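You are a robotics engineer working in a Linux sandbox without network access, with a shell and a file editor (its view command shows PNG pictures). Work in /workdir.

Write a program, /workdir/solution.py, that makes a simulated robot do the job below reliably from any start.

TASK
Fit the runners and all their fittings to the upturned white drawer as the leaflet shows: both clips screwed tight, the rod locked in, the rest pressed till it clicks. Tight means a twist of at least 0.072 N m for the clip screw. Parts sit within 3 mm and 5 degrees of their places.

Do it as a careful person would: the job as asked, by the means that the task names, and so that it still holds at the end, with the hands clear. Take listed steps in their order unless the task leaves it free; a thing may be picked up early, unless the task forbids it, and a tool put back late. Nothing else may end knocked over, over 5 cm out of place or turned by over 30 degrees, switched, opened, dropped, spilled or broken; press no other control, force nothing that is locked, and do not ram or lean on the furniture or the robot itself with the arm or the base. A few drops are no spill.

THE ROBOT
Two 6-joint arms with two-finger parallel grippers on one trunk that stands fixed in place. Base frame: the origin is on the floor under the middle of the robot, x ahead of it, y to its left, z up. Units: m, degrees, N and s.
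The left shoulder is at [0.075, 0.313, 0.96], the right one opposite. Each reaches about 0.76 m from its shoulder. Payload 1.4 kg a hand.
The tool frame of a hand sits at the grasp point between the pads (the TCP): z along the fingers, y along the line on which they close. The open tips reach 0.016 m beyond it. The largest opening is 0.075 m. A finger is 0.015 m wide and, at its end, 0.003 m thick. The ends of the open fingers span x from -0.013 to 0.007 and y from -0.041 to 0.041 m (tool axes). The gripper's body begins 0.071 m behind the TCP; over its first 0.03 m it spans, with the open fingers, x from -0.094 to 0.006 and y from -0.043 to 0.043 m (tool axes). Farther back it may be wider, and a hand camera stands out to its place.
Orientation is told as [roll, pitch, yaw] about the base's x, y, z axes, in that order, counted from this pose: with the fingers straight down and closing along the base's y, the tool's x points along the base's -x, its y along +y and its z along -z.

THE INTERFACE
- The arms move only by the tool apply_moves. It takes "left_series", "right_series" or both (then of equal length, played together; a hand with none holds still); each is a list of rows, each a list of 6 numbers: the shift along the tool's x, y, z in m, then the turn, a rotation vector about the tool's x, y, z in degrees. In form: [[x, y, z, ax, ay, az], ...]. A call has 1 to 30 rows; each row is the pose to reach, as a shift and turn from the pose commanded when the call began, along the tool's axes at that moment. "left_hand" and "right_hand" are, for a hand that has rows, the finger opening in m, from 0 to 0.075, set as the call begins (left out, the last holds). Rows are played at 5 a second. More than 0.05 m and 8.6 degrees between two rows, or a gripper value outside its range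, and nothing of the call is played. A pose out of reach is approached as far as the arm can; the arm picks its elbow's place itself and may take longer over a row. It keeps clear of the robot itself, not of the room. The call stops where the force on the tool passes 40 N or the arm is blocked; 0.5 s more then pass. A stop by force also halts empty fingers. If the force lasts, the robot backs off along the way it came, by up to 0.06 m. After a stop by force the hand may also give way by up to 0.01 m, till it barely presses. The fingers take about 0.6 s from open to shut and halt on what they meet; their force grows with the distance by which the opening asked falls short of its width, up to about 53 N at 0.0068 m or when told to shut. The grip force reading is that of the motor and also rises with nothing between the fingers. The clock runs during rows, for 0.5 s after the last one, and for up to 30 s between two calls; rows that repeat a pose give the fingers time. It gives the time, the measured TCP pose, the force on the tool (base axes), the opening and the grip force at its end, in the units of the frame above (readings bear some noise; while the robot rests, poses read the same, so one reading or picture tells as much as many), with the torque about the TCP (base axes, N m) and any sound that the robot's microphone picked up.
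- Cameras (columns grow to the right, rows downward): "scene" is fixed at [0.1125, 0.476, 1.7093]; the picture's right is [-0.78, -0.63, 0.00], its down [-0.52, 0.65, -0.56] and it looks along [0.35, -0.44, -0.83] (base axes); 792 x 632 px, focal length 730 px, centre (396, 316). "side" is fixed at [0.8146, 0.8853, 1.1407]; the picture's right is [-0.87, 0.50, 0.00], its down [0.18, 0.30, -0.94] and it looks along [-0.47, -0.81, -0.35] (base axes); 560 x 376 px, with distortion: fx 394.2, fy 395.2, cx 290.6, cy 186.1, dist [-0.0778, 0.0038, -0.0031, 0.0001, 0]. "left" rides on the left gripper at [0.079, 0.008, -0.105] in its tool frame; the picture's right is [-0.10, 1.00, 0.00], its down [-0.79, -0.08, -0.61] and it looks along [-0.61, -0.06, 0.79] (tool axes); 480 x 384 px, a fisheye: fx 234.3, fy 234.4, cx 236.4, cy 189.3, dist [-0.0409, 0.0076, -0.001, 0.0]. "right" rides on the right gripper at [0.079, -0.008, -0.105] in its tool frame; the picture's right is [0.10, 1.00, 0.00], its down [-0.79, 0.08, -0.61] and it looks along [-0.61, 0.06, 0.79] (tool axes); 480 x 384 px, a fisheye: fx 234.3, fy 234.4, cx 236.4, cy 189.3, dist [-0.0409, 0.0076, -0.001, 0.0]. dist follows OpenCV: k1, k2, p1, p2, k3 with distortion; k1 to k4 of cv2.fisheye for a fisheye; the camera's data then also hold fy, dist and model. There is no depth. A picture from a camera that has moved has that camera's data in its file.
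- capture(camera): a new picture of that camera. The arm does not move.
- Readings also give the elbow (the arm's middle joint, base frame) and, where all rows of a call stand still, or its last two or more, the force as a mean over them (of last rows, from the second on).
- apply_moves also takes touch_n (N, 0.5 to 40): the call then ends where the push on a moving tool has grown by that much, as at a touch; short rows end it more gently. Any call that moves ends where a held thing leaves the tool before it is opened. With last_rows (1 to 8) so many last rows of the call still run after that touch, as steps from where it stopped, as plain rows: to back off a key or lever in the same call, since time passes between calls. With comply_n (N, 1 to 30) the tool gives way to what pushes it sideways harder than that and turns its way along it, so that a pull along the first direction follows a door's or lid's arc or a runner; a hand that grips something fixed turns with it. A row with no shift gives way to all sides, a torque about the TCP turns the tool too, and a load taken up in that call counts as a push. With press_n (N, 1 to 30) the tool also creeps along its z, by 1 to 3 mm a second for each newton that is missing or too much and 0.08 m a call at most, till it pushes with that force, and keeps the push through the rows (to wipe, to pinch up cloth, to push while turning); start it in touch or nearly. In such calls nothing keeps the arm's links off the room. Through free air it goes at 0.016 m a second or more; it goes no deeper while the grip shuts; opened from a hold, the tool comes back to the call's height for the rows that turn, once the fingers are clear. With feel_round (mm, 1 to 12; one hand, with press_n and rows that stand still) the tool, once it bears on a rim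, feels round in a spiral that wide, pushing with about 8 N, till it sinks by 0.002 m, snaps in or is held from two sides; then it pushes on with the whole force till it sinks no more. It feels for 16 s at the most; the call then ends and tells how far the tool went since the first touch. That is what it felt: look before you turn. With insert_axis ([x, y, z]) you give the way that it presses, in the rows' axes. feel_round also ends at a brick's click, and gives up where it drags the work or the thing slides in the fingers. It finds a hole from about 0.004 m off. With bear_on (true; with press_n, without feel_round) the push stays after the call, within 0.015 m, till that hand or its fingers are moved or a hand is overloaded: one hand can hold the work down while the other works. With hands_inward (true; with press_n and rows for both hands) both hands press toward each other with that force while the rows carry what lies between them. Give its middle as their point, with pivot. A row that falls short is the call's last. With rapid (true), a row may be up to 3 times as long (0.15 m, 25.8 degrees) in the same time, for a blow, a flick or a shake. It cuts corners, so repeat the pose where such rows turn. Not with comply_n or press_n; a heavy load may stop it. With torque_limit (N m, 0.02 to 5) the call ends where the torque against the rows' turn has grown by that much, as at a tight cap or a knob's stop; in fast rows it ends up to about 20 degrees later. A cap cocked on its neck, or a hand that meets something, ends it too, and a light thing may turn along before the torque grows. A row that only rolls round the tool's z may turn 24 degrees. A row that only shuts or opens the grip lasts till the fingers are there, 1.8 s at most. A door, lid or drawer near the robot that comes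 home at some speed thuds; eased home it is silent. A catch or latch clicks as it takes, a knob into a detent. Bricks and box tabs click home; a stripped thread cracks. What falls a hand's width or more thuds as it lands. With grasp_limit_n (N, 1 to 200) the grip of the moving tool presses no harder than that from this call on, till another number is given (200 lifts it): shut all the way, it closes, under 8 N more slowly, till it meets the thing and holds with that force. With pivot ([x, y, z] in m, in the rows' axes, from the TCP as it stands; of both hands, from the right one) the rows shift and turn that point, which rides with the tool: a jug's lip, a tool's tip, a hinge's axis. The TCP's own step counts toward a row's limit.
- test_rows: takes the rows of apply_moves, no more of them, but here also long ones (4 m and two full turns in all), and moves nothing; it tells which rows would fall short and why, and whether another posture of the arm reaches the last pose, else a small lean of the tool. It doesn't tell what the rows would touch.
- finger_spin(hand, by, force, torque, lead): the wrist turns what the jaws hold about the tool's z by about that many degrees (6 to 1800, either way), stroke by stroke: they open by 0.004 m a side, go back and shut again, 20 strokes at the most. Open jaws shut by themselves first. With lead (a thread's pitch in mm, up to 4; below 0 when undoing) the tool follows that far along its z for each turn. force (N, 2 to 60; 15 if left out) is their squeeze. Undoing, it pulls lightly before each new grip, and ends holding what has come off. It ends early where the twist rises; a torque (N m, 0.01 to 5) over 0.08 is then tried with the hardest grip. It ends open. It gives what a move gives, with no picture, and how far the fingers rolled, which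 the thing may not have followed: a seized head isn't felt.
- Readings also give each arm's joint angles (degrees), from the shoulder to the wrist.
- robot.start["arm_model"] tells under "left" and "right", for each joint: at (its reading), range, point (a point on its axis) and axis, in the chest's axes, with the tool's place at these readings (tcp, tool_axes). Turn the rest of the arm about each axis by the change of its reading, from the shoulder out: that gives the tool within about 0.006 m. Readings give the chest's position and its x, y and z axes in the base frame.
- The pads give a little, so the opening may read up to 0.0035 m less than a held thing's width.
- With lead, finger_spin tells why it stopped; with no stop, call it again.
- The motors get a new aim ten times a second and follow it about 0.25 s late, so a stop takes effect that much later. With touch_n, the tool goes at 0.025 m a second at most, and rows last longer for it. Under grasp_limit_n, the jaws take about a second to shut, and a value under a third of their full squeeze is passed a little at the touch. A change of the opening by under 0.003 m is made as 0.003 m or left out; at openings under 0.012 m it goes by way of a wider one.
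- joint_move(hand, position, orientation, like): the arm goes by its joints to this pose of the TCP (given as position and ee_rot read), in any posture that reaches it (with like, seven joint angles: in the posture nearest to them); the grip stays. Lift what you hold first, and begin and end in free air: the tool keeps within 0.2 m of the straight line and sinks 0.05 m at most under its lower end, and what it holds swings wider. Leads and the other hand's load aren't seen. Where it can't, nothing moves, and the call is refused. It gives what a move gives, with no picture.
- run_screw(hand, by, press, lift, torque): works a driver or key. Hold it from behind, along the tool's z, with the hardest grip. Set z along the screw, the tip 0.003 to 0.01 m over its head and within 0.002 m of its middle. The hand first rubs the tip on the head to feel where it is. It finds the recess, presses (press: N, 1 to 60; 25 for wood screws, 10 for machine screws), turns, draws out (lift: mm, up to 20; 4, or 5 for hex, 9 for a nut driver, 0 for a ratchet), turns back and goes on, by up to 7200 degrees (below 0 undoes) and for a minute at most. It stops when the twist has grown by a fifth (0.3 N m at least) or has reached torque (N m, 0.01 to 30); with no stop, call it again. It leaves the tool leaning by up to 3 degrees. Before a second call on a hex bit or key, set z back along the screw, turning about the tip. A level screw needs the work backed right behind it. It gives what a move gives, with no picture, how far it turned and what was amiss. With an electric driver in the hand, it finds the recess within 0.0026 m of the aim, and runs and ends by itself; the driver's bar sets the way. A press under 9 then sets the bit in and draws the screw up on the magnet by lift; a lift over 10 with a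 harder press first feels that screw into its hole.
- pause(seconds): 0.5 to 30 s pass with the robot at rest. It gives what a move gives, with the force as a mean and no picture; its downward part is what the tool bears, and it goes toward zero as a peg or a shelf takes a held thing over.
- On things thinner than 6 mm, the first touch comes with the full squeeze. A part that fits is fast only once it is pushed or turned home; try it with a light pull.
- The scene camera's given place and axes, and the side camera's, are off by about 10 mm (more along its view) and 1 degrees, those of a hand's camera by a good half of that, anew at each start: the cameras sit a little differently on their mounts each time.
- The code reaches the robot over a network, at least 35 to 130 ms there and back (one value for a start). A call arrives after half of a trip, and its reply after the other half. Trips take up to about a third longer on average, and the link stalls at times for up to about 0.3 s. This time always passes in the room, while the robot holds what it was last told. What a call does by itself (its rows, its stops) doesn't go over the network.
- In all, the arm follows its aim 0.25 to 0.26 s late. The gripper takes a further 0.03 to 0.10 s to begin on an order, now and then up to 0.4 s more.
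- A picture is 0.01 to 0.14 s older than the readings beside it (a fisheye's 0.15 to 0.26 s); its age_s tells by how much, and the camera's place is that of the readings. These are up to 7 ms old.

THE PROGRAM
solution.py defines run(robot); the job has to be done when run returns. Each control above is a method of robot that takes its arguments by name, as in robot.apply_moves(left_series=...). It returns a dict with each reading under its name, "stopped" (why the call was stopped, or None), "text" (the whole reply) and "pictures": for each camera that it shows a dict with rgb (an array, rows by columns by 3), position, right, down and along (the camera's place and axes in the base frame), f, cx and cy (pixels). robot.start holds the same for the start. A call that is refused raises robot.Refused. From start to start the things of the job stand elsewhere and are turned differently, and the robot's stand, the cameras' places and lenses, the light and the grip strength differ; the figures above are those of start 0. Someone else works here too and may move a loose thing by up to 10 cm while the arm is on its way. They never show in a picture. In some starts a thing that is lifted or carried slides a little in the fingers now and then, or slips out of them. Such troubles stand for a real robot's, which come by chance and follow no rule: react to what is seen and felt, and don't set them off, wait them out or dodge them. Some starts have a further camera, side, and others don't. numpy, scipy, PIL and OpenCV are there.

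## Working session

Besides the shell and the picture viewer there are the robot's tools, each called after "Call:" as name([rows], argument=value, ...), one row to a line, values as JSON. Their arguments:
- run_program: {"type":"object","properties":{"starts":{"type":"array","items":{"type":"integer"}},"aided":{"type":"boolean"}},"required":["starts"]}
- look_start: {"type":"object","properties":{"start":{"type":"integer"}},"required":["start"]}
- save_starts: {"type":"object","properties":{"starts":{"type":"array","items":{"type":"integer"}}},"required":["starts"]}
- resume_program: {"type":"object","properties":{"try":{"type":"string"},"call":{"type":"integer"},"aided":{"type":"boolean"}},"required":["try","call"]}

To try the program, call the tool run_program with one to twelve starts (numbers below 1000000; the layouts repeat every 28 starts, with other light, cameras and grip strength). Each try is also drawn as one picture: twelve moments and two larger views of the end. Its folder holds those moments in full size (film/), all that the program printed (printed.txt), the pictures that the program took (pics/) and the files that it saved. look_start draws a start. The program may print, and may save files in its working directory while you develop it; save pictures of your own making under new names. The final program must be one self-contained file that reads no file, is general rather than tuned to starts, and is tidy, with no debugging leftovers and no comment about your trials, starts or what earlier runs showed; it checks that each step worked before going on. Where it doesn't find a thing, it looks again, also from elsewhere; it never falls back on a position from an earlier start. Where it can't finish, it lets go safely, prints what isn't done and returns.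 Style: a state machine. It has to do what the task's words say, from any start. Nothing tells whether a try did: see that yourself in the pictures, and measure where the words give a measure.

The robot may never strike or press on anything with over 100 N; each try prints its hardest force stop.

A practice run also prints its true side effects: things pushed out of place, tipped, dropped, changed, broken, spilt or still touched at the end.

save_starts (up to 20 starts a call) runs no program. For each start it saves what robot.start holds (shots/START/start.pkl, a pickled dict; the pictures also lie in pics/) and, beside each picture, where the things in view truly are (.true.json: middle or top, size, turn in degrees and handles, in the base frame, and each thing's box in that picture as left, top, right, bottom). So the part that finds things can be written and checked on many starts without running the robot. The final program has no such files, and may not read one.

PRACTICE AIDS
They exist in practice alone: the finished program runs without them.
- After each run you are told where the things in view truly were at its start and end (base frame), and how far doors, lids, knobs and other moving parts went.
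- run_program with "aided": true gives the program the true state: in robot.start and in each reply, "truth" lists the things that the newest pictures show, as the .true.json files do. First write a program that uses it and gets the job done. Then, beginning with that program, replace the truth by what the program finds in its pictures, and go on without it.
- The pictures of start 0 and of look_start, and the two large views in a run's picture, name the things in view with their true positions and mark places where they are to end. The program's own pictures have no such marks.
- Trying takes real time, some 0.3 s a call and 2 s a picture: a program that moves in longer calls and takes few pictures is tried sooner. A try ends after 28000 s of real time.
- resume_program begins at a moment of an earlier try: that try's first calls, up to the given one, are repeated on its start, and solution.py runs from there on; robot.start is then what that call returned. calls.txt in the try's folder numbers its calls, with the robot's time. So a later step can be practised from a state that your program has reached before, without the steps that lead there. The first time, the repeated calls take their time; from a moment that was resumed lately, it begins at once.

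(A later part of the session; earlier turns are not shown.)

```bash
cd /workdir && cat tools/lg.sh tools/brief.py | head -80; cat src/x_run.py src/x_dev.py src/x_park.py; ls runs | tail -12
```

```text
#!/bin/sh
# lg.sh run_start t0 t1 [extra exclusion]
awk -v a=$2 -v b=$3 '{t=$1; if ($1 ~ /^#/) {t=substr($2,3)} } t+0>=a && t+0<=b' /workdir/runs/$1/log.txt | grep -v " go [0-9]* 0$\|view \|cover${4:+\\|$4}" | sed 's/-0\.0/0/g; s/\.0\b//g' | cut -c1-170
"""one line per part: time, events.  usage: brief.py rundir..."""
import sys,re
for d in sys.argv[1:]:
    print('#',d);cur=None;out='';t0=0
    def flush(t):
        if cur: print(f'{t0:5d} +{t-t0:<4d}{cur}:',re.sub(r'(.)\1{3,}',lambda m:m.group(1)+str(len(m.group(0))),out))
    for l in open(d+'/log.txt'):
        m=re.match(r'\s*(\d+) (\S+) ?(.*)',l)
        if not m: continue
        t,k,r=int(m[1]),m[2],m[3]
        if k=='==':
            w=r.split();n=' '.join(w[:1 if w[0]=='rod' else 2]);st=w[1 if w[0]=='rod' else 2]
            if n!=cur: flush(t);cur,out,t0=n,'',t
            out+=' '+{'slot':'S','loose':'L','lost':'?','set':'='}[st]
        elif k=='take': out+='N' if 'NONE' in r else 'R' if 'ROUGH' in r else 't'
        elif k=='dab': out+='.'
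        elif k=='push': out+='P' if 'snap' in r or 'click' in r else 'p'
        elif k=='laid': out+='_'
        elif k=='shut': out+='g' if float(r.split()[0])>0.003 else '0'
        elif k=='stroke': out+='s' if 'True' in r else 'x'
        elif k=='twist': out+='T'
        elif k=='check': out+='c'
        elif k=='hook': out+='k'
        elif k=='drag': out+='D'
        elif k=='fast': out+='u'
        elif k=='TROUBLE': out+='!'
        elif k=='GIVE': out+='#'
    flush(t)

def fmt(a):
    if isinstance(a,(float,np.floating)): return f'{a:.4g}'
    if isinstance(a,np.ndarray): return '['+' '.join(f'{x:.1f}' for x in a.ravel())+']'
    if isinstance(a,(tuple,list)): return '('+' '.join(map(fmt,a))+')'
    return str(a)
SPY=None
def note(*a): log(f'{SPY.t:5.0f} '+' '.join(map(fmt,a)))
def truths():
    B=inv(BOARD);return [dict(t,centre=apply(B,t['centre'])) for t in SPY.truth]
def truth_of(job,part,near):
    if not SPY.truth or BOARD is None: return None
    L=[t for t in truths() if NAMES[part.kind.name] in t['name']]
    if not L: return None
    t=min(L,key=lambda t:norm(t['centre']-near))
    return t if norm(t['centre']-near)<0.12 else None
def told(job,part,near):
    t=truth_of(job,part,near)
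    return '' if t is None else 'TRUE'+fmt((t['centre']*1e3,t['yaw'],t['tilt']))
def told_off(job,part,T):
    c=part.body(T).centre();t=truth_of(job,part,c)
    return f'tilt {between(T[:3,2],EZ):.0f}'+('' if t is None else f"/{t['tilt']} ERR"+fmt((c-t['centre'])*1e3))
def note_board(job,M):
    global BOARD
    if BOARD is not None:
        SPY.capture(camera='scene');A,B=[],[]
        for p in job.scene.parts:
            if p.state in('slot','home'):
                c=p.body().centre();guess=apply(BOARD0@inv(job.scene.table.T),c)
                L=[t['centre'] for t in SPY.truth if NAMES[p.kind.name] in t['name'] and norm(t['centre']-guess)<0.03]
                if len(L)==1: A.append(c[:2]);B.append(L[0][:2])
        if len(A)>2:
            A,B=np.array(A),np.array(B);a,b=A-A.mean(0),B-B.mean(0);R=turn(EZ,math.degrees(math.atan2((a[:,0]*b[:,1]-a[:,1]*b[:,0]).sum(),(a*b).sum())))
            BOARD=pose(R,np.r_[B.mean(0)-R[:2,:2]@A.mean(0),.72])
    ends=lambda T:vec(*[apply(T,HANDLE_Y*s*EY)[0] for s in(1,-1)],T[1,3])*1e3
    note('moved',ends(inv(job.scene.table.T)),'' if BOARD is None else ('TRUE',ends(inv(BOARD0)@BOARD)),'corr',off(M,np.eye(4)))
VIEWS=open('views.pk','wb')
def note_view(job,view,expected):
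    SPY.pics+=1
    d=keep(view,hand=job.arm.hand,n=SPY.pics,call=SPY.n,tool=view.tool,held=job.held,part=job.part and job.part.name,parts=[(p.state,p.T) for p in job.scene.parts],q=job.arm.q,mount=job.arm.mount);del d['rgb']
    pickle.dump(d,VIEWS);VIEWS.flush();note(f'  view {SPY.pics} #{SPY.n}',round(view.score,2),off(view.tool,expected))
def att(T): return f"lean{between(T[:3,2],-EZ):.0f}{'c' if T[2,0]<-0.05 else 'f'} cz{T[2,1]:.1f}"
def note_part(job): note('==',job.part.name,job.part.state,job.part.tries,f'#{SPY.n}',job.part.body().centre()*1e3,f'tilt {between(job.part.T[:3,2],EZ):.0f}')
def note_take(job,t):
    if t is None: return note('take NONE')
    G=inv(t.held);note(f'take {t.plan.arm.hand[0].upper()} {t.strain:.1f}/{t.cost:.1f} w{t.width*1e3:.0f} o{t.opening*1e3:.0f}',att(t.tool),'tip',apply(G,(0,0,TIP))*1e3,'c',G[:3,1],'ROUGH'*t.rough)
def note_leave(job,L): note('leave',L and (L[1],att(L[0]@inv(job.held)),L[0][:3,3]*1e3,f'tilt {between(L[0][:3,2],EZ):.0f}'))
def run(robot):
    global SPY,BOARD,BOARD0
    SPY=robot=Spy(robot);BOARD=BOARD0=true_board(robot) if robot.start.get('truth') else None
    scene=Scene();board=find_board(robot.start['pictures'],scene);note('board',board[:3,3]*1e3)
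    job=Job(robot,scene,board);DEV(job);state,troubles=job.choose,0;skipped=[];late=False
    while troubles<25:
        if state is None: break
        if state==job.restore:
            p=next((p for p in job.order if p.state!='home'),None)
            if p is not None and p.tries>MOST_TRIES and robot.t<LIMIT:
                skipped.append(p);note('GIVE UP',p.name)
                job.order=[o for o in job.order if o is not p and not(o.kind.host==p.kind.name and p.hand in(o.hand,'left' if o.kind.name=='rod' else ''))];state=job.choose
        if robot.t>LIMIT and job.held is None and state==job.choose and not late:
            note('TIME');late=True;skipped+=job.order;job.order=[];job.unsurveyed=[]
        if robot.t>LIMIT+400: break
        try: state=state()
        except Exception as e:
            note('TROUBLE',state.__name__,repr(e)[:100],traceback.format_exc()[-700:] if not isinstance(e,Trouble) else [f.name for f in traceback.extract_tb(e.__traceback__)][1:-1]);state=job.recover;troubles+=1+4*(not isinstance(e,Trouble))
    job.finish();note('END',stamp(robot))
    print('left:',[p.name for p in skipped+job.order if p.state!='home'],'troubles',troubles,stamp(robot)[:40])

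import pickle,os,time,traceback,resource
np.set_printoptions(precision=2,suppress=True,linewidth=200)
LOG=open('log.txt','w',buffering=1)
def log(*a): print(*a,file=LOG)
NAMES={'clip':'locking clip','screw':'clip screw','wheel':'height wheel','lever':'release lever','runner':'runner','damper':'soft close damper','buffer':'end buffer','bearing':'rod bearing','rod':'pinion rod','lock':'rod lock'}
def true_board(robot):
    t=[t for t in robot.start['truth'] if t['name']=='right runner'][0]['centre']
    return pose(None,(t[0],t[1]+0.212,0.72))
class Spy:
    def __init__(s,robot): s.r=robot;s.start=robot.start;s.Refused=robot.Refused;s.n=0;s.pics=0;s.real={};s.t0=time.time();s.truth=robot.start.get('truth');s.t=0
    def __getattr__(s,name):
        def call(**k):
            t0=time.time();r=getattr(s.r,name)(**k);s.real[name]=s.real.get(name,0)+time.time()-t0;s.n+=1;s.t=r.get('t',s.t)
            if r.get('truth'): s.truth=r['truth']
            extra={a:b for a,b in r.items() if a not in('text','pictures','truth','t','taken','stops so far','head pan, tilt') and not a.startswith(('left_','right_','chest')) and 'joints allow' not in a and b}
            if extra: log(f'   #{s.n} t={s.t:.0f}',name,extra)
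            return r
        return call
def told(robot,board,part,near):
    L=[t for t in robot.truth if NAMES[part.kind.name] in t['name']]
    if not L: return None
    t=min(L,key=lambda t:norm(t['centre']-board[:3,3]-near))
    return ((t['centre']-board[:3,3])*1e3).round(0),t['yaw'],t['tilt'],((np.array(t['foot_top_z'])-.72)*1e3).round(0)
def off(A,B): return np.r_[(A-B)[:3,3]*1e3,np.degrees(log3(A[:3,:3]@B[:3,:3].T))]
def stamp(robot): return f"sim {robot.t:.0f} calls {robot.n} real {time.time()-robot.t0:.0f} cpu {time.process_time():.0f} rss {resource.getrusage(0).ru_maxrss//1024} "+' '.join(f'{k} {v:.0f}' for k,v in robot.real.items())
def keep(view,**more):
    return dict(rgb=view.rgb.astype(np.uint8),T=view.T.copy(),focal=view.focal,middle=view.middle,dist=view.dist,model=view.model,own=[b.T for b in view.own],score=getattr(view,'score',0),**more)
START=int(os.getcwd().split('start')[1]) if 'start' in os.getcwd() else 0
LIMIT=750
def DEV(job):
    if START>1000:
        job.order=[p for p in job.order if p.kind.name in('clip','screw')];return
    every,done=list(job.order),set()
    def choose(job):
        job.parking=True
        if job.unsurveyed: return job.survey
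        if not job.order: return job.restore
        for p in every:
            if p.state=='lost' and p.tries<6: job.part=p;note_part(job);return job.find
        for p in every:
            c=p.body().centre()
            if p.state=='loose' and c[2]<0.017 and abs(c[0])>0.175 and p.tries<8: job.part=p;note_part(job);return job.take
        return job.restore
    Job.choose=choose
028_start26
029_start0
029_start26
030_start1124
030_start1134
030_start1140
030_start280
030_start283
030_start287
030_start293
030_start301
030_start302
```

```bash
cd /workdir && cat src/i_find.py
```

```text
# ---------------------------------------------------------------- finding parts

WOOD, NEUTRAL, RED, ORANGE, BLUE = range(5)
WOODEN = ('table', 'board', 'block', 'walnut', 'pit')
FAMILY = np.array([WOOD if name in WOODEN else {'red': RED, 'orange': ORANGE, 'blue': BLUE}.get(name, NEUTRAL) for name in PAINTS])
TINTS = {'board': (0, 0, 0), 'table': (-0.2, -0.26, -0.26), 'white': (0.17, 0.3, 0.54)}
LIGHTNESS = {'black': -1.05, 'steel': -0.2, 'grey': -0.25, 'ivory': 0.1}


def main_paint(part):
    return part.shape.solids[0].paint


def colours_of(view, scene, bodies):
    """Each pixel's colour family and lightness, judged against the wood and the drawer in the same picture."""
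    if view.colours is None:
        logs = np.log(cv2.GaussianBlur(view.rgb, (0, 0), 0.7) + 3)
        y, x = np.mgrid[4:view.height:8, 4:view.width:8].reshape(2, -1)
        rays = view.rays(np.c_[x, y])
        depth, _, _, paint, _ = cast(view.T[:3, 3], rays, bodies)
        paint[~view.inside(np.c_[x, y]) | ~scene.in_range(view.T[:3, 3] + rays * np.minimum(depth, 9)[:, None])] = 0
        known = [logs[y, x][paint == PAINT[name]] - tint for name, tint in TINTS.items()]
        known = np.vstack(known) if sum(map(len, known)) > 10 else np.log(COLOURS[[PAINT['board']]])
        logs -= np.median(known - known[:, 1:2], 0) + np.median(known[:, 1])
        red, blue = logs[..., 0] - logs[..., 1], logs[..., 2] - logs[..., 1]
        cool, light = blue - red, logs[..., 1]
        rules = [(red > 0.26) & (blue < -0.55 * red) & (cool < np.interp(light, (-1.8, -0.8), (-1.3, -0.55))), (red > 0.5), cool > 0.75,
                 cool > np.interp(light, (-1.9, -1.5, -1.15, -0.5), (-0.25, -0.12, 0.02, 0.16))]
        view.colours = np.select(rules, [ORANGE, RED, BLUE, NEUTRAL], WOOD).astype(np.uint8), light
    return view.colours


class Patch:
    """The pixels of a view round a place: what is known to lie there, and where something else shows."""

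    def __init__(self, view, scene, part=None, centre=None, radius=None):
        bodies = scene.landmarks(part) + scene.surroundings(part) + view.riders()
        family, light = colours_of(view, scene, bodies)
        self.view, self.eye = view, view.T[:3, 3]
        low, high = vec(0, 0), vec(view.width, view.height)
        if centre is not None:
            middle, reach = view.project(centre)[0], 1.15 * view.focal[0] * radius / max(norm(centre - self.eye), 0.05) + 3
            low, high = np.clip(middle - reach, low, high - 4), np.clip(middle + reach, low + 4, high)
        window = np.s_[int(low[1]):int(high[1]), int(low[0]):int(high[0])]
        y, x = np.mgrid[window]
        self.size, self.pixels = x.shape, np.c_[x.ravel(), y.ravel()].astype(float)
        self.rays = view.rays(self.pixels)
        self.depth, _, _, paint, normal = cast(self.eye, self.rays, bodies)
        self.behind = self.eye + self.rays * np.minimum(self.depth, 9)[:, None]
        fair = view.inside(self.pixels) & scene.in_range(self.behind) & self._shrunk(self.depth > 0.095, 4)
        wood = self._shrunk(fair & (FAMILY[paint] == WOOD) & (paint > 0))
        white = self._shrunk(fair & (paint == PAINT['white']) & (normal[:, 2] > 0.9))
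        self.rgb, self.light, shows = view.rgb[window], light[window].ravel(), family[window].ravel()
        dark = self.light < (np.median(self.light[white]) if white.any() else 0) - 0.45
        self.plain = wood | white
        self.shows = np.where(wood | white & ((shows != NEUTRAL) | dark), shows, WOOD)
        self.shows[white & (shows == WOOD) & dark] = NEUTRAL
        self.family = shows

    def _shrunk(self, mask, by=2):
        return cv2.erode(mask.reshape(self.size).astype(np.uint8), disk(by)).ravel() > 0

    def blobs(self, family):
        """The connected areas of one colour family, as lists of pixel numbers."""
        mask = cv2.morphologyEx((self.shows == family).reshape(self.size).astype(np.uint8), cv2.MORPH_OPEN, disk(0.9))
        count, labels = cv2.connectedComponents(cv2.dilate(mask, disk(1.4)))
        labels = (labels * mask).ravel()
        at = np.flatnonzero(labels)
        return [at[labels[at] == k] for k in range(1, count)]

    def filled(self, mask):
        """The mask with those pixels of its blurred rim that are more like its inside than like what lies round it."""
        def mean(where):
            weight = where.reshape(self.size).astype(np.float32)
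            share = cv2.GaussianBlur(weight, (0, 0), 2.0)[..., None] + 1e-6
            return cv2.GaussianBlur(self.rgb * weight[..., None], (0, 0), 2.0) / share

        rim = ~self._shrunk(~mask, 2)
        inside, outside = (((self.rgb - mean(where)) ** 2).sum(2).ravel() for where in (mask, ~rim))
        return mask | rim & self.plain & (inside < outside)

    def drawn(self, body):
        """The pixels in which the body would show, and the colour family of each."""
        depth, _, _, paint, _ = cast(self.eye, self.rays, [body])
        return depth < self.depth + 0.001, FAMILY[paint]

    def cover(self, body):
        """How many of the body's pixels lie before a plain background, and how many of those have its colours."""
        drawn, family = self.drawn(body)
        drawn &= self.plain
        return vec(drawn.sum(), (self.shows == family)[drawn].sum())


class Spot:
    """A place where a picture shows something that isn't accounted for."""

    def __init__(self, patch, pixels, family):
        behind = patch.behind[pixels]
        ray = unit(patch.rays[pixels].mean(0))
        self.ground = float(np.percentile(behind[:, 2], 30))
        far = (self.ground + 0.007 - patch.eye[2]) / min(ray[2], -0.05)
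        self.place, self.family, self.far = patch.eye + far * ray, family, far
        self.area = len(pixels) * (far / patch.view.focal[0]) ** 2
        self.light = float(np.median(patch.light[pixels]))
        self.girth = math.sqrt(np.linalg.eigvalsh(np.cov(patch.pixels[pixels].T))[0] + 0.1) * 4 * far / patch.view.focal[0]

    def unlike(self, part):
        """How badly the spot's size and shade suit the part."""
        paint = main_paint(part)
        if FAMILY[paint] != self.family:
            return math.inf
        size = math.log(self.area / (0.22 * ConvexHull(part.hull).area))
        shade = self.light - LIGHTNESS.get(list(PAINTS)[paint], self.light)
        return (size / (1.1 if size < 0 else 0.5)) ** 2 + (shade / 0.55) ** 2 + self.far / 0.25


def spots_in(view, scene, part=None):
    patch = Patch(view, scene, part)
    spots = [Spot(patch, pixels, family) for family in (NEUTRAL, RED, ORANGE, BLUE) for pixels in patch.blobs(family) if len(pixels) > 14]
    return [s for s in spots if s.area > 25 * MM * MM and s.girth > 0.0045 and s.far < 0.42]


def even_turns(step):
    """Downward directions spread evenly over the sphere."""
    n = int(41253 / step ** 2)
    z, a = 1 - (2 * np.arange(n) + 1) / n, np.arange(n) * math.pi * (3 - math.sqrt(5))
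    return np.c_[np.sqrt(1 - z * z) * np.cos(a), np.sqrt(1 - z * z) * np.sin(a), z]


def orientations(part):
    """Orientations to try for a loose part, each with the number of its rest, or -1 if it leans."""
    if part.axis is None:
        downs = even_turns(13)
    else:
        downs = np.array([turn(EY, a) @ part.axis for a in range(0, 181, 6)])
    yaws = lambda step: np.array([turn(EZ, a) for a in range(0, 360, step)])
    flat = np.vstack([yaws(4) @ facing(down) for down, _ in part.rests])
    others = np.vstack([yaws(12) @ facing(down) for down in downs])
    return np.vstack([flat, others]), np.r_[np.repeat(np.arange(len(part.rests)), 90), np.full(len(others), -1)]


class Sighting:
    """The pose of a part near a place, from its outline and edges in some views."""

    def __init__(self, part, views, scene, space, place):
        self.part, self.views, self.space = part, views, space
        self.fixed = scene.landmarks(part) + scene.surroundings(part)
        self.patches = [Patch(v, scene, part, place, 1.5 * part.shape.radius + 0.012) for v in views]
        self.masks = [self._mask(patch, place) for patch in self.patches]
        self.score, self.lead, self.T = 0.0, 0.0, None
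        if max(mask.sum() for mask in self.masks) < 20:
            return
        self.ranked = sorted((self.polished(*guess) for guess in self._guesses()), key=lambda found: -found[0])
        self.score, self.T = self.ranked[0][:2]
        self.lead = self.score - max([s for s, T, *_ in self.ranked if part.apart(T, self.T) > 0.004], default=0.0)

    def _mask(self, patch, place):
        mask, way = np.zeros(len(patch.pixels), bool), unit(place - patch.eye)
        blobs = patch.blobs(FAMILY[main_paint(self.part)])
        misses = [np.linalg.norm(patch.rays[b] - way, axis=1).min() * norm(place - patch.eye) for b in blobs]
        near = [(len(b) / (1 + (miss / 0.006) ** 2), i) for i, (b, miss) in enumerate(zip(blobs, misses)) if miss < 0.02]
        if near:
            first = blobs[max(near)[1]]
            for b in blobs:
                spread = np.linalg.norm(patch.rays[b] - patch.rays[first].mean(0), axis=1).max() * norm(place - patch.eye)
                mask[b] = b is first or (spread < self.part.shape.radius and len(b) > 8)
            mask = patch.filled(mask)
            patch.shows[mask] = FAMILY[main_paint(self.part)]
        return mask

    def _tangents(self):
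        """Planes through the cameras that touch the outline, and whether the part surely ends there."""
        normals, offsets, sure, grounds = [], [], [], []
        for patch, mask in zip(self.patches, self.masks):
            if mask.sum() < 20:
                continue
            px, ground = patch.pixels[mask], np.percentile(patch.behind[mask, 2], 20)
            hidden = (~patch.plain | (patch.behind[:, 2] > ground + 0.003)) & ~mask
            hidden = cv2.dilate(hidden.reshape(patch.size).astype(np.uint8), disk(2)).ravel()[mask] > 0
            grounds.append(ground)
            for a in np.arange(16) * math.pi / 8:
                u = vec(math.cos(a), math.sin(a))
                i = (px @ u).argmax()
                edge = px[i] + 0.5 * u
                rays = patch.view.rays(np.array([edge, edge + vec(-u[1], u[0])]))
                normals.append(unit(np.cross(rays[1], rays[0])))
                offsets.append(normals[-1] @ patch.eye)
                sure.append(not hidden[i])
        return np.array(normals), np.array(offsets), np.array(sure), min(grounds)

    def _guesses(self):
        part, family = self.part, FAMILY[main_paint(self.part)]
        N, D, sure, ground = self._tangents()
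        V = np.vstack([s.V for s in part.shape.solids if FAMILY[s.paint] == family])
        V = V[ConvexHull(V).vertices].astype(np.float32)
        R, rests = orientations(part)
        reach = np.vstack([((N @ some).astype(np.float32) @ V.T).max(2) for some in np.array_split(R, 1 + len(R) // 500)])
        A, b = np.vstack([N, EZ]), np.c_[D - reach, ground - (R[:, 2] @ part.hull.T).min(1)]
        weight = np.r_[np.where(sure, 1, 0.02), 6.0]
        p = b * weight @ A @ np.linalg.inv(A.T @ (A * weight[:, None]))
        miss = (p @ A.T - b) / MM
        miss[:, :-1] = np.where(sure, miss[:, :-1], np.minimum(miss[:, :-1], 0))
        cost = np.log1p((miss / 0.8) ** 2).mean(1)
        corners = part.hull[::1 + len(part.hull) // 24] @ R.transpose(0, 2, 1) + p[:, None]
        cost += 0.5 * (corners[..., 2] < self.space.height(corners) - 0.003).mean(1)
        guesses = []
        for wanted, more in [(rests == k, 1) for k, rest in enumerate(part.rests) if rest[1] > 9] + [(rests >= 0, 4), (rests < 0, 6)]:
            count = len(guesses) + more
            for i in np.flatnonzero(wanted)[np.argsort(cost[wanted])][:400]:
                T = pose(R[i], p[i])
                if len(guesses) < count and all(angle(part.nearest(T, G)[:3, :3].T @ G[:3, :3]) > 22 for G, _ in guesses):
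                    guesses.append((T, part.rests[rests[i]][1] if rests[i] >= 0 else 0))
        return guesses

    def polished(self, T, steadiness):
        """A guess moved on to the pictures' edges, with its score; steadiness is the tilt that its rest survives, if it has one."""
        part, flat = self.part, steadiness > 0
        prior = stiffness((0.0015, 0.0015, 0.0004), (1.5, 1.5, 8)) if flat else stiffness((0.0015, 0.0015, 0.001), 8)
        body = part.body(T)
        fit = Fit(self.views, [body], self.fixed, body.centre(), prior, None, (4, 2.5, 1.5), 150)
        T = fit.M @ T
        both = either = 0
        for patch, mask in zip(self.patches, self.masks):
            drawn, family = patch.drawn(part.body(T))
            drawn &= patch.plain
            both += (drawn & (patch.shows == family)).sum()
            either += (drawn | mask).sum()
        overlap = both / max(either, 1)
        corners = apply(T, part.hull)
        lowest = (corners[:, 2] - self.space.height(corners)).min()
        leans = self.space.height(corners, 2).max() > corners[:, 2].min() + 0.005
        unlikely = np.interp(steadiness, (5, 15), (0.06, 0)) if flat else 0.045 if leans else 0.1
        return 0.6 * overlap + 0.4 * fit.score - unlikely - 0.02 * min(max(abs(lowest) / MM - 1.5, 0), 2), T, overlap, fit.score, flat
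```

```bash
cd /workdir && python tools/brief.py runs/030_start301 runs/030_start302 runs/030_start1134 runs/030_start1140 runs/030_start293 runs/030_start280 runs/030_start287 runs/030_start283; cat tools/sv.py | head -30
```

```text
# runs/030_start301
  175 +81  right wheel:  LtD!!!
  256 +16  left wheel:  ?
  272 +19  right lever:  ?
  291 +368 right wheel:  ?
  659 +241 left buffer:  ?D
# runs/030_start302
  159 +383 right wheel:  ? ?
  542 +70  left buffer:  ? LND
  612 +11  left wheel:  ?
  623 +12  left buffer:  ?
  635 +172 right buffer:  ?!D
# runs/030_start1134
  107 +59  left clip:  Stg.4pc
  166 +46  right clip:  Stg.pc
  212 +503 right screw:  Stg.c =s6xTs6xTs4xTssxTxTs4T
  715 +152 left screw:  ?!
# runs/030_start1140
  151 +39  left clip:  Stg.pc
  190 +88  right clip:  Ltg_ Ltg.pc
  278 +303 right screw:  Stg..c =s20xT
  581 +185 left screw:  ?! ? Ltg_ Ltg.c
# runs/030_start293
  108 +49  left damper:  LND
  157 +16  right lever:  ?
  173 +11  left damper:  ?
  184 +11  right bearing:  ?
  195 +17  left bearing:  ?
  212 +12  left lock:  ?
  224 +50  left damper:  LND
  274 +16  right lever:  ?
  290 +16  left damper:  ?
  306 +10  right bearing:  ?
  316 +28  left bearing:  ?
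  344 +12  left lock:  ?
  356 +65  left damper:  LRk ? LRk ? LRk ? LR
  421 +56  right bearing:  LRg_
  477 +103 left lock:  Ltg_D
  580 +16  right lever:  ?
  596 +20  right bearing:  ?
  616 +30  left bearing:  ?
  646 +49  left lock:  ?D
  695 +17  right lever:  ?
  712 +21  right bearing:  ?
  733 +73  left bearing:  ?D
# runs/030_start280
  122 +61  left lever:  LND ?
  183 +8   left buffer:  ?
  191 +15  right buffer:  ?
  206 +13  right bearing:  ?
  219 +17  left bearing:  ?
  236 +16  right lock:  ?
  252 +68  left lever:  Lt ? Ltg_
  320 +74  left buffer:  LR ? LRg_
  394 +68  right buffer:  LR ? LRg_
  462 +44  right bearing:  LRg_
  506 +58  left bearing:  LND
  564 +10  left lever:  ?
  574 +10  left buffer:  ?
  584 +12  right buffer:  ?
  596 +38  right bearing:  ?
  634 +274 left bearing:  ?DD
# runs/030_start287
  128 +44  left wheel:  Ltg_
  172 +43  right buffer:  Ltg_
  215 +50  right bearing:  LND
  265 +21  left wheel:  ?
  286 +13  right buffer:  ?
  299 +20  right bearing:  ?
  319 +20  left bearing:  ?
  339 +15  right lock:  ?
  354 +111 right bearing:  LNk ? LRg_
  465 +57  left bearing:  LND
  522 +9   left wheel:  ?
  531 +13  right buffer:  ?
  544 +11  right bearing:  ?
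  555 +18  left bearing:  ?
  573 +14  right lock:  ?
  587 +105 left bearing:  LNk ? LRD!
  692 +9   left wheel:  ?
  701 +14  right buffer:  ?
  715 +11  right bearing:  ?
  726 +22  left bearing:  ?
  748 +140 right lock:  ?DDD
# runs/030_start283
  145 +69  left buffer:  LR ? LRg_
  214 +50  right damper:  LND
  264 +20  left clip:  ?
  284 +23  left wheel:  ?
  307 +11  left buffer:  ?
  318 +26  right damper:  ?
  344 +13  right buffer:  ?
  357 +16  left bearing:  ?
  373 +63  left clip:  LRD ?
  436 +24  left wheel:  ?
  460 +13  left buffer:  ?
  473 +26  right damper:  ?
  499 +12  right buffer:  ?
  511 +21  left bearing:  ?
  532 +58  left clip:  LRD ?
  590 +16  left wheel:  ?
  606 +13  left buffer:  ?
  619 +35  right damper:  ?
  654 +10  right buffer:  ?
  664 +23  left bearing:  ?
  687 +213 left clip:  LRk ? Ltg_DDD
"""sv.py run_start cols scale n1 n2 ...: logged views with the model's outline"""
import sys;sys.path.insert(0,'/workdir/tools');from dev import *
load('a_base','b_shapes','c_vision','d_models','e_arm','f_scene','g_space')
folder='/workdir/runs/'+sys.argv[1];L=logged(folder);scene=Scene();ims=[]
for a in sys.argv[4:]:
    n=int(a.rstrip('r'));v,d=view_of(folder,n,L);scene_of(scene,d)
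    B=scene.landmarks()+scene.bodies('loose','set')
    if d['held'] is not None: B.append([p for p in scene.parts if p.name==d['part']][0].body(d['tool']@d['held']))
    im=draw(v,[] if a.endswith('r') else [outline(v,B,v.riders())[::2]],float(sys.argv[3]));cv2.putText(im,a,(3,14),0,0.5,(0,255,0),1);ims.append(im)
grid(ims,int(sys.argv[2]))
```

```bash
cd /workdir && sh tools/lg.sh 030_start301 100 420 "pull\|anchor" | head -70
```

```text
  100 sighting ((right wheel 0.62)) 0.1 tilt 90/90 ERR[0.1 0.8 -0.6]
  100 spot [-183.7 -382.8 7] -2.4 right wheel
  124 missing (left wheel left buffer left bearing)
  133 sighting ((left wheel 0.6) (left bearing 0.35) (left buffer 0.31)) 0.03 tilt 57/59 ERR[0.6 0.4 -0.1]
  140 sighting ((left wheel 0.56) (left bearing 0.37) (left buffer 0.36)) 0.01 tilt 41/59 ERR[1.6 -0.4 -2.7]
  146 sighting ((left wheel 0.57) (left bearing 0.41) (left buffer 0.38)) 0.04 tilt 60/59 ERR[0.4 -0.2 0.2]
  146 spot [-156.9 441.8 7] -5 left wheel
  156 sighting ((left bearing 0.87) (left buffer 0.23)) 0.08 tilt 91/90 ERR[0.1 -0.3 -0.3]
  156 spot [-21.7 453.3 7] -2.7 left bearing
  170 sighting ((left buffer 0.82)) 0.18 tilt 89/91 ERR[-0.6 0.4 0]
  170 spot [187 194.6 7] -2.5 left buffer
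  175 == right wheel loose 0 #73 [-183.9 -384.2 10.4] tilt 90
  175 take R 7.3/8.7 w22 o31 lean51c cz0.3 tip [1.5 0 5.2] c [0 1 0] 
  180 drag right 0.03 lean5f cz0 [-78.4 -395 29.7]
  189 reach 1 [1.4 0.4 3] [0.3 1 -0.6] [0.3 0.3 2.3 -0.1 -0.2 0.6]
   #94 t=207 apply_moves {'stopped': 'stopped in row 3 (right hand): the held thing left the tool; the commanded pose is now the measured one', 'stopped in row 3 (right h
  207 TROUBLE drag Trouble() (drag)
   #103 t=224 apply_moves {'stopped': 'stopped in row 5 (right hand): the arm was blocked (hand on something outside); the commanded pose is now the measured one', 'stopp
   #114 t=245 apply_moves {'stopped': 'stopped in row 4 (right hand): the force on the tool passed its limit at 40 N (the readings are from after the stop); the commanded
  245 TROUBLE relocate Trouble() (relocate tour look_at)
  256 == left wheel lost 0 #120 [-156.6 437.8 10.2] tilt 60
  272 sighting ((left wheel 0.68)) 0.09 tilt 40/38 ERR[-0.1 5.3 0.2]
  272 spot [-155.9 442.2 7] -0.8 left wheel
  272 == right lever lost 0 #127 [-137.1 -439.5 6.7] tilt 89
  291 sighting ((right lever 0.7)) 0.11 tilt 90/90 ERR[-14.6 4.9 -0.5]
  291 spot [-146.7 -440 7] -1.2 right lever
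  291 == right wheel lost 0 #134 [-183.9 -384.2 10.4] tilt 90
  308 sighting ((right wheel 0.26)) 0.01 tilt 41/90 ERR[-15.1 14.3 0.7]
  312 sighting ((right wheel 0.3)) 0.02 tilt 180/90 ERR[-14.4 13.5 4.6]
  312 spot [-196.5 -375.7 7] -1 None
  318 go 5 432
  323 sighting ((right wheel 0.13)) 0 tilt 180
  323 spot [-220 -579.6 7] 0.1 None
  329 sighting ((right wheel 0.26)) 0.01 tilt 41
  336 sighting ((right wheel 0.11)) 0.01 tilt 41
  336 spot [-220.4 -559.9 7] 3.7 None
  345 sighting ((right wheel 0.53)) 0 tilt 41/90 ERR[-15.1 5.3 -3]
  351 sighting ((right wheel 0.41)) 0.03 tilt 41/90 ERR[-12.6 7.4 -4.5]
  356 sighting ((right wheel 0.28)) 0.04 tilt 41/90 ERR[-11 10.5 -4.3]
  382 sighting ((right lock 0.69)) 0.05 tilt 25
  382 spot [190.6 -362.8 7] -3 right lock
  394 sighting ((right bearing 0.32) (right wheel 0.08)) 0 tilt 90
  399 sighting ((right wheel 0.29) (right bearing 0.24)) 0.02 tilt 180/90 ERR[-13.3 10.8 6.2]
  399 spot [-197.7 -348.5 7] -2.2 None
  413 sighting ((right damper 0.75)) 0.02 tilt 91/90 ERR[-9.4 -0.1 -0.3]
```

```bash
cd /workdir && sh tools/lg.sh 030_start301 186 260 | cut -c1-150 | head -70; grep -n "stopped" runs/030_start301/log.txt | cut -c1-420 | head -5
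```

```text
  189 reach 1 [1.4 0.4 3] [0.3 1 -0.6] [0.3 0.3 2.3 -0.1 -0.2 0.6]
  191 pull 6 2.483 [1.7 -1.6 -10] 0.0459
  192 pull 7 4.259 [-16.1 4.1 -11.6] 0.0459
  193 pull 8 4.931 [-17.5 3.3 -10.8] 0.0459
  194 pull 9 5.626 [-18.9 3.7 -11.1] 0.0459
  195 pull 10 6.552 [-23 5 -11] 0.0459
  196 pull 10 17.5 [-19.3 4.8 -11.3] 0.0459
  197 pull 11 2.657 [-7.5 -1.5 -8.4] 0.0459
  198 pull 11 25.81 [0.1 -3.2 -9.2] 0.0459
  199 pull 12 2.316 [-6.3 -2.1 -3.1] 0.0459
  200 pull 12 26.74 [-10.3 1.6 -9.5] 0.0459
  202 pull 13 -3.497 [-1.3 -5 -2.7] 0.0459
  203 pull 13 25.64 [-5.8 -0.7 -10.8] 0.0459
  204 pull 14 -2.049 [-14 0.2 -3.3] 0.0459
  206 pull 14 22.22 [0.8 -1.9 -11] 0.0459
   #94 t=207 apply_moves {'stopped': 'stopped in row 3 (right hand): the held thing left the tool; the commanded pose is now the measured one', 'stopp
  207 TROUBLE drag Trouble() (drag)
  212 anchor [17.5 -5.8 17.5 -1.6 -4.4 0.1]
  214 anchor [15.3 -3.2 19.3 -1.2 -4.4 0.2]
  216 anchor [12.8 -4 17.5 -1 -3.6 0.2]
  218 anchor [11.7 -3.5 18.1 -1.1 -3.4 0.2]
  220 anchor [7.2 -2.2 15.3 -1.1 -2.3 0]
  222 anchor [5.4 -1.6 14.3 -1 -1.9 0.2]
   #103 t=224 apply_moves {'stopped': 'stopped in row 5 (right hand): the arm was blocked (hand on something outside); the commanded pose is now the m
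  226 anchor [18.2 -5.3 18.4 -1.1 -4.7 -0.1]
  230 anchor [-5.4 0.7 0.9 0.2 0.8 0]
  232 anchor [-1.7 0.7 0.1 0.1 0.5 0]
  234 anchor [-0.7 0.1 -2.8 0.1 0.3 0]
   #114 t=245 apply_moves {'stopped': 'stopped in row 4 (right hand): the force on the tool passed its limit at 40 N (the readings are from after the 
  245 TROUBLE relocate Trouble() (relocate tour look_at)
  252 anchor [-2.1 4.3 -3 0.4 1.1 0.5]
  254 anchor [0.2 -0.3 0.2 -0.1 0 0.1]
  256 anchor [0.7 0.6 0.7 -0.1 -0.1 0.2]
  256 == left wheel lost 0 #120 [-156.6 437.8 10.2] tilt 60
118:   #94 t=207 apply_moves {'stopped': 'stopped in row 3 (right hand): the held thing left the tool; the commanded pose is now the measured one', 'stopped in row 3 (right hand)': 'the held thing left the tool; the commanded pose is now the measured one'}
126:   #103 t=224 apply_moves {'stopped': 'stopped in row 5 (right hand): the arm was blocked (hand on something outside); the commanded pose is now the measured one', 'stopped in row 5 (right hand)': 'the arm was blocked (hand on something outside); the commanded pose is now the measured one'}
137:   #114 t=245 apply_moves {'stopped': 'stopped in row 4 (right hand): the force on the tool passed its limit at 40 N (the readings are from after the stop); the commanded pose is now the measured one', 'stopped in row 4 (right hand)': 'the force on the tool passed its limit at 40 N (the readings are from after the stop); the commanded pose is now the measured one'}
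```

```bash
cd /workdir && cat src/g_space.py
```

```text
# ---------------------------------------------------------------- free space

MARGINS = (0.5, 1.5, 2.5, 4, 6, 9, 13, 18)
HEADROOM = (0.3, 0.7, 1.0, 1.2, 4, 8, 12, 17)
BALLS = (21, 35, 47)
CORNER, CELLS = vec(-0.48, -0.68), (940, 1360)
TRAVEL = 5


def hand_points():
    """Points on a hand's skin in mm, with the finger that carries each and how much extra room it wants."""
    rows = []
    profile = np.array(FINGER)[::-1]
    for z in (TIP / MM, 8, 5, 2, -1, -4, -8, -13, -18, -24, -30, -37, -45, -53, -62, -71):
        near, far, a, b, c, d = (np.interp(z, profile[:, 0], profile[:, k]) for k in range(1, 7))
        zone = int(z < -6) + int(z < -32)
        for s in np.linspace(0, 1, 2 + int((near - far) / (7, 10, 20)[zone])):
            skin = [c + s * (d - c)] + [a + s * (b - a)] * (s in (0, 1))
            rows += [[near + s * (far - near), side * y, z, side, zone] for y in skin for side in (1, -1)]
    rows += [[x, y, z, 0, 2] for x in (-94, -69, -44, -19, 6) for y in (-43, 0, 43) for z in (-71, -86, -101) if y or x in (-94, 6)]
    rows += [[-88, 0, -115, 0, 2], [10, 0, -114, 0, 3], [35, 0, -114, 0, 3], [58, 0, -114, 0, 3]]
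    return np.array(sorted(rows, key=lambda row: row[4]), np.float32)


SKIN = hand_points()
TIP_SKIN = int((SKIN[:, 4] == 0).sum())


def skin_at(R, p, opening, rows=SKIN):
    points = (rows[:, :3] * MM) @ R.transpose(0, 2, 1).astype(np.float32) + p[:, None].astype(np.float32)
    return points + rows[:, 3:4] * (R[:, :, 1] * (np.asarray(opening) / 2).reshape(-1, 1)).astype(np.float32)[:, None]


def paint_heights(heights, bodies):
    for body in bodies:
        for s in body.shape.solids:
            if s.flat:
                continue
            V = apply(body.T, s.V)
            low = np.clip(np.floor((V[:, :2].min(0) - CORNER) / MM), 0, CELLS).astype(int)
            high = np.clip(np.ceil((V[:, :2].max(0) - CORNER) / MM), 0, CELLS).astype(int)
            x, y = (CORNER[k] + (np.arange(low[k], high[k]) + 0.5) * MM for k in (0, 1))
            top, bottom = np.full((len(x), len(y)), 1.0), np.full((len(x), len(y)), -1.0)
            for n, d in zip(s.N @ body.T[:3, :3].T, s.D):
                level = -(d - n @ body.T[:3, 3] + n[0] * x[:, None] + n[1] * y) / (n[2] if abs(n[2]) > 1e-5 else 1e-5)
                top, bottom = (np.minimum(top, level), bottom) if n[2] > -1e-5 else (top, np.maximum(bottom, level))
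            window = heights[low[0]:high[0], low[1]:high[1]]
            np.maximum(window, np.where(top >= bottom, top * 1e4, -1000).astype(np.int16), out=window)
    return heights


def ground_heights(table):
    """The table at this pose, with the leaflets behind the board and the room's sides, in tenths of a mm."""
    u, v = np.meshgrid(*[CORNER[k] / MM + np.arange(CELLS[k], dtype=np.float32) + 0.5 for k in (0, 1)], indexing='ij')
    x, y = (a * u + b * v + c / MM for a, b, _, c in inv(table)[:2])
    heights = np.where(x > -196, 0.0, -100.0)
    behind = x - np.where(y > -5, 285, 232)
    heights = np.where(behind > 0, np.minimum(1.74 * behind, 270), heights)
    heights[(y > 640) & (x > -196)] = 100
    heights[y < -585] = 600
    return (heights * 10).astype(np.int16)


def disk(radius):
    s = np.arange(-int(radius + 0.5), int(radius + 0.5) + 1)
    return (np.hypot(s[:, None], s) <= radius + 0.5).astype(np.uint8)


class Space:
    """Height maps of what stands on the table, grown by several margins."""

    def __init__(self, scene, without=None):
        self.table = scene.table.T
        self.heights = grown = paint_heights(scene.ground.copy(), scene.landmarks(without) + scene.surroundings(without)[1:])
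        self.fine = np.empty((len(MARGINS), *CELLS), np.int16)
        reached = 0
        for k, (margin, headroom) in enumerate(zip(MARGINS, HEADROOM)):
            grown, reached = cv2.dilate(grown, disk(int(margin + 0.5) - reached)), int(margin + 0.5)
            self.fine[k] = grown + int(10 * headroom)
        small = cv2.dilate(self.heights, np.ones((4, 4), np.uint8), anchor=(0, 0))[::4, ::4]
        self.coarse = np.array([np.max([cv2.dilate(small, disk(s * r / 4)) + int(10 * r * math.sqrt(1 - max(s - 0.2, 0) ** 2))
                                        for s in (0.3, 0.55, 0.8, 1.0)], 0) for r in BALLS])

    @staticmethod
    def cells(points, size=1):
        i, j = (np.clip(((points[..., k] - CORNER[k]) * (1000 / size)).astype(np.int32), 0, CELLS[k] // size - 1) for k in (0, 1))
        return i * (CELLS[1] // size) + j

    def height(self, points, level=None):
        return (self.heights if level is None else self.fine[level]).ravel()[self.cells(np.asarray(points))] * 1e-4

    def levels(self, points, zones, most):
        """For each set of points, how many of the margins it keeps: 0 means that it strikes something."""
        cells, z = self.cells(points) + zones * self.heights.size, points[..., 2] * 1e4
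        kept, alive = np.zeros(len(points), int), np.arange(len(points))
        for level in range(most):
            at = np.minimum(cells[alive] + level * self.heights.size, cells[alive] % self.heights.size + self.fine[1:].size)
            alive = alive[(z[alive] > self.fine.ravel()[at]).all(1)]
            kept[alive] += 1
        return kept

    def clearance(self, hand, R, p, q, opening, most=4, spare=0.0):
        """The number of margins that the hand keeps at each of these poses."""
        opening = np.broadcast_to(opening, len(p))
        centres, sizes = balls_at(hand, R, p, q), np.array([0, 1, 1, 2, 2, 2])
        over = centres[..., 2] - self.coarse.ravel()[self.cells(centres, 4) + sizes * self.coarse[0].size] * 1e-4
        kept = np.where(over.min(1) > spare, most, 0)
        for rows in (SKIN[:TIP_SKIN], SKIN[TIP_SKIN:]):
            alive = np.flatnonzero(kept)
            for i in np.array_split(alive, 1 + len(alive) // 2000):
                kept[i] = np.minimum(kept[i], self.levels(skin_at(R[i], p[i], opening[i], rows), rows[:, 4].astype(np.int32), most))
        return kept

    def sight(self, eyes, point):
        """Whether the point can be seen from each of these places."""
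        s = np.r_[np.arange(0.004, 0.04, 0.004), np.arange(0.04, 0.2, 0.01)]
        ways = (eyes - point) / np.linalg.norm(eyes - point, axis=1, keepdims=True)
        line = point + ways[:, None] * s[:, None]
        return (line[..., 2] > self.height(line)).all(1)


def stack(poses):
    poses = np.asarray(poses)
    return poses[:, :3, :3], poses[:, :3, 3]


def route(arm, space, goal, load=None):
    """Joint angles to pass on the way to the joint angles goal, clear of everything; load is points in the tool frame."""
    hand, start = arm.hand, arm.q

    def raised(q, height, back):
        T = forward(hand, q)
        inward = unit((shoulder(hand) - T[:3, 3]) * vec(1, 1, 0))
        return np.clip(solve(hand, shifted(T, height * EZ + back * inward)), FLOOR + 0.06, HIGH - 0.06)

    def kept(stops):
        path = np.vstack([np.linspace(a, b, 2 + int(np.abs(b - a).max() / 0.03)) for a, b in zip(stops, stops[1:])])
        R, p = arm.calibration.true_many(path)
        levels = space.clearance(hand, R, p, path, arm.opening, TRAVEL + 1, 0.006)
        if load is not None:
            levels = np.minimum(levels, space.levels(load @ R.transpose(0, 2, 1) + p[:, None], 0, TRAVEL + 1))
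        ends = [np.linalg.norm(p - p[k], axis=1) + 0.15 * np.abs(path - path[k]).max(1) for k in (0, -1)]
        wanted = np.minimum(np.minimum(levels[0] + ends[0] // 0.02, levels[-1] + ends[1] // 0.02), TRAVEL + 1)
        room = room_of(hand, path)
        cramped = np.maximum(min(room[0], room[-1], 2.0) - 0.5 - room, 0).sum()
        overboard = 0 if load is None else np.maximum(min(p[0, 0], p[-1, 0], -0.15) - 0.012 - p[:, 0], 0).sum() / 0.05
        floor = np.minimum(np.minimum(p[0, 2] + 0.3 * ends[0], p[-1, 2] + 0.3 * ends[1]) - 0.008, 0.065)
        skimming = np.maximum(floor - p[:, 2], 0).sum() / 0.03
        return float(np.sum(np.maximum(wanted - levels, 0) ** 2 * (1 + 3 * (levels < 2))) + cramped + overboard + skimming)

    plans = [[start, goal]]
    low = [forward(hand, q)[2, 3] - TABLE_HEIGHT for q in (start, goal)]
    for top in (0.06, 0.1, 0.14, 0.18, 0.22, 0.27):
        for back in (0.0, 0.05, -0.06, -0.12):
            lifts = [[raised(q, h, back * (h > 0.03)) for h in sorted({min(top - z, 0.03), top - z}) if h > 0]
                     for q, z in zip((start, goal), low)]
            plans.append([start] + lifts[0] + lifts[1][::-1] + [goal])
    for top in (0.2, 0.27):
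        lifts = [raised(q, max(top - z, 0), 0) for q, z in zip((start, goal), low)]
        plans.append([start, lifts[0], arm.rest, lifts[1], goal])
    faults = []
    for plan in plans:
        faults.append(kept(plan))
        if faults[-1] == 0:
            break
    return plans[int(np.argmin(faults))][1:], min(faults)


def attitudes(leans, step):
    """Tool orientations: every lean in every direction, with every roll."""
    turns = [turn(EZ, a) @ turn(EY, -lean) @ turn(EZ, roll - a) @ DOWN for lean in leans
             for a in np.arange(0, 360, 360 / max(1, round(360 * math.sin(math.radians(lean)) / step)))
             for roll in np.arange(-180, 180, step)]
    return np.array(turns)


VIEW_ATTITUDES = attitudes((0, 15, 30, 45, 60), 20)
VIEW_RAYS = np.array([[0, -0.15, 1], [0, -0.5, 1], [0.45, -0.25, 1], [-0.45, -0.25, 1], [0, 0.1, 1]])


def viewpoint(arm, space, point, distance, others=(), steep=1.0):
    """Joint angles from which the hand's camera sees the point well, and from another side than the others did."""
    rays = VIEW_RAYS / np.linalg.norm(VIEW_RAYS, axis=1, keepdims=True)
    spots = np.vstack([apply(arm.mount, rays * distance * s) for s in (1, 1.25, 1.6, 2.1)])
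    R = np.repeat(VIEW_ATTITUDES, len(spots), 0)
    p = point - (VIEW_ATTITUDES @ spots.T).transpose(0, 2, 1).reshape(-1, 3)
    q, room = arm.calibration.joints_many(R, p)
    eyes = p + R @ arm.mount[:3, 3]
    far = np.linalg.norm(eyes - point, axis=1)
    ways = (eyes - point) / far[:, None]
    cost = 3 * np.log(far / distance) + steep * 3 * (1 - ways[:, 2]) + 0.5 * np.abs(q - arm.q).max(1) \
        + np.tile([0, 0.2, 0.3, 0.3, 0.3], len(p) // len(rays))
    for eye in others:
        cost += 4 * np.exp(-(np.degrees(np.arccos(np.clip(ways @ unit(eye - point), -1, 1))) / 32) ** 2)
    for shunned in arm.shunned:
        cost += 8 * np.exp(-((q - shunned) ** 2).sum(1) / 0.3)
    tips = p[:, 2] + TIP * R[:, 2, 2] - 0.04 * np.abs(R[:, 2, 1])
    order = np.flatnonzero((room > 4) & (tips > max(point[2] + 0.022, 0.036)))
    order = order[np.argsort(cost[order])][:1500]
    if not len(order):
        return None
    free = space.clearance(arm.hand, R[order], p[order], q[order], WIDEST, TRAVEL + 3, 0.012) > TRAVEL + 2
    hidden = sum(~space.sight(eyes[order], point + d * EZ) for d in (0.0, 0.006, 0.014))
    total = cost[order] + hidden + 100 * ~free
    return q[order[total.argmin()]] if total.min() < 50 else None
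```

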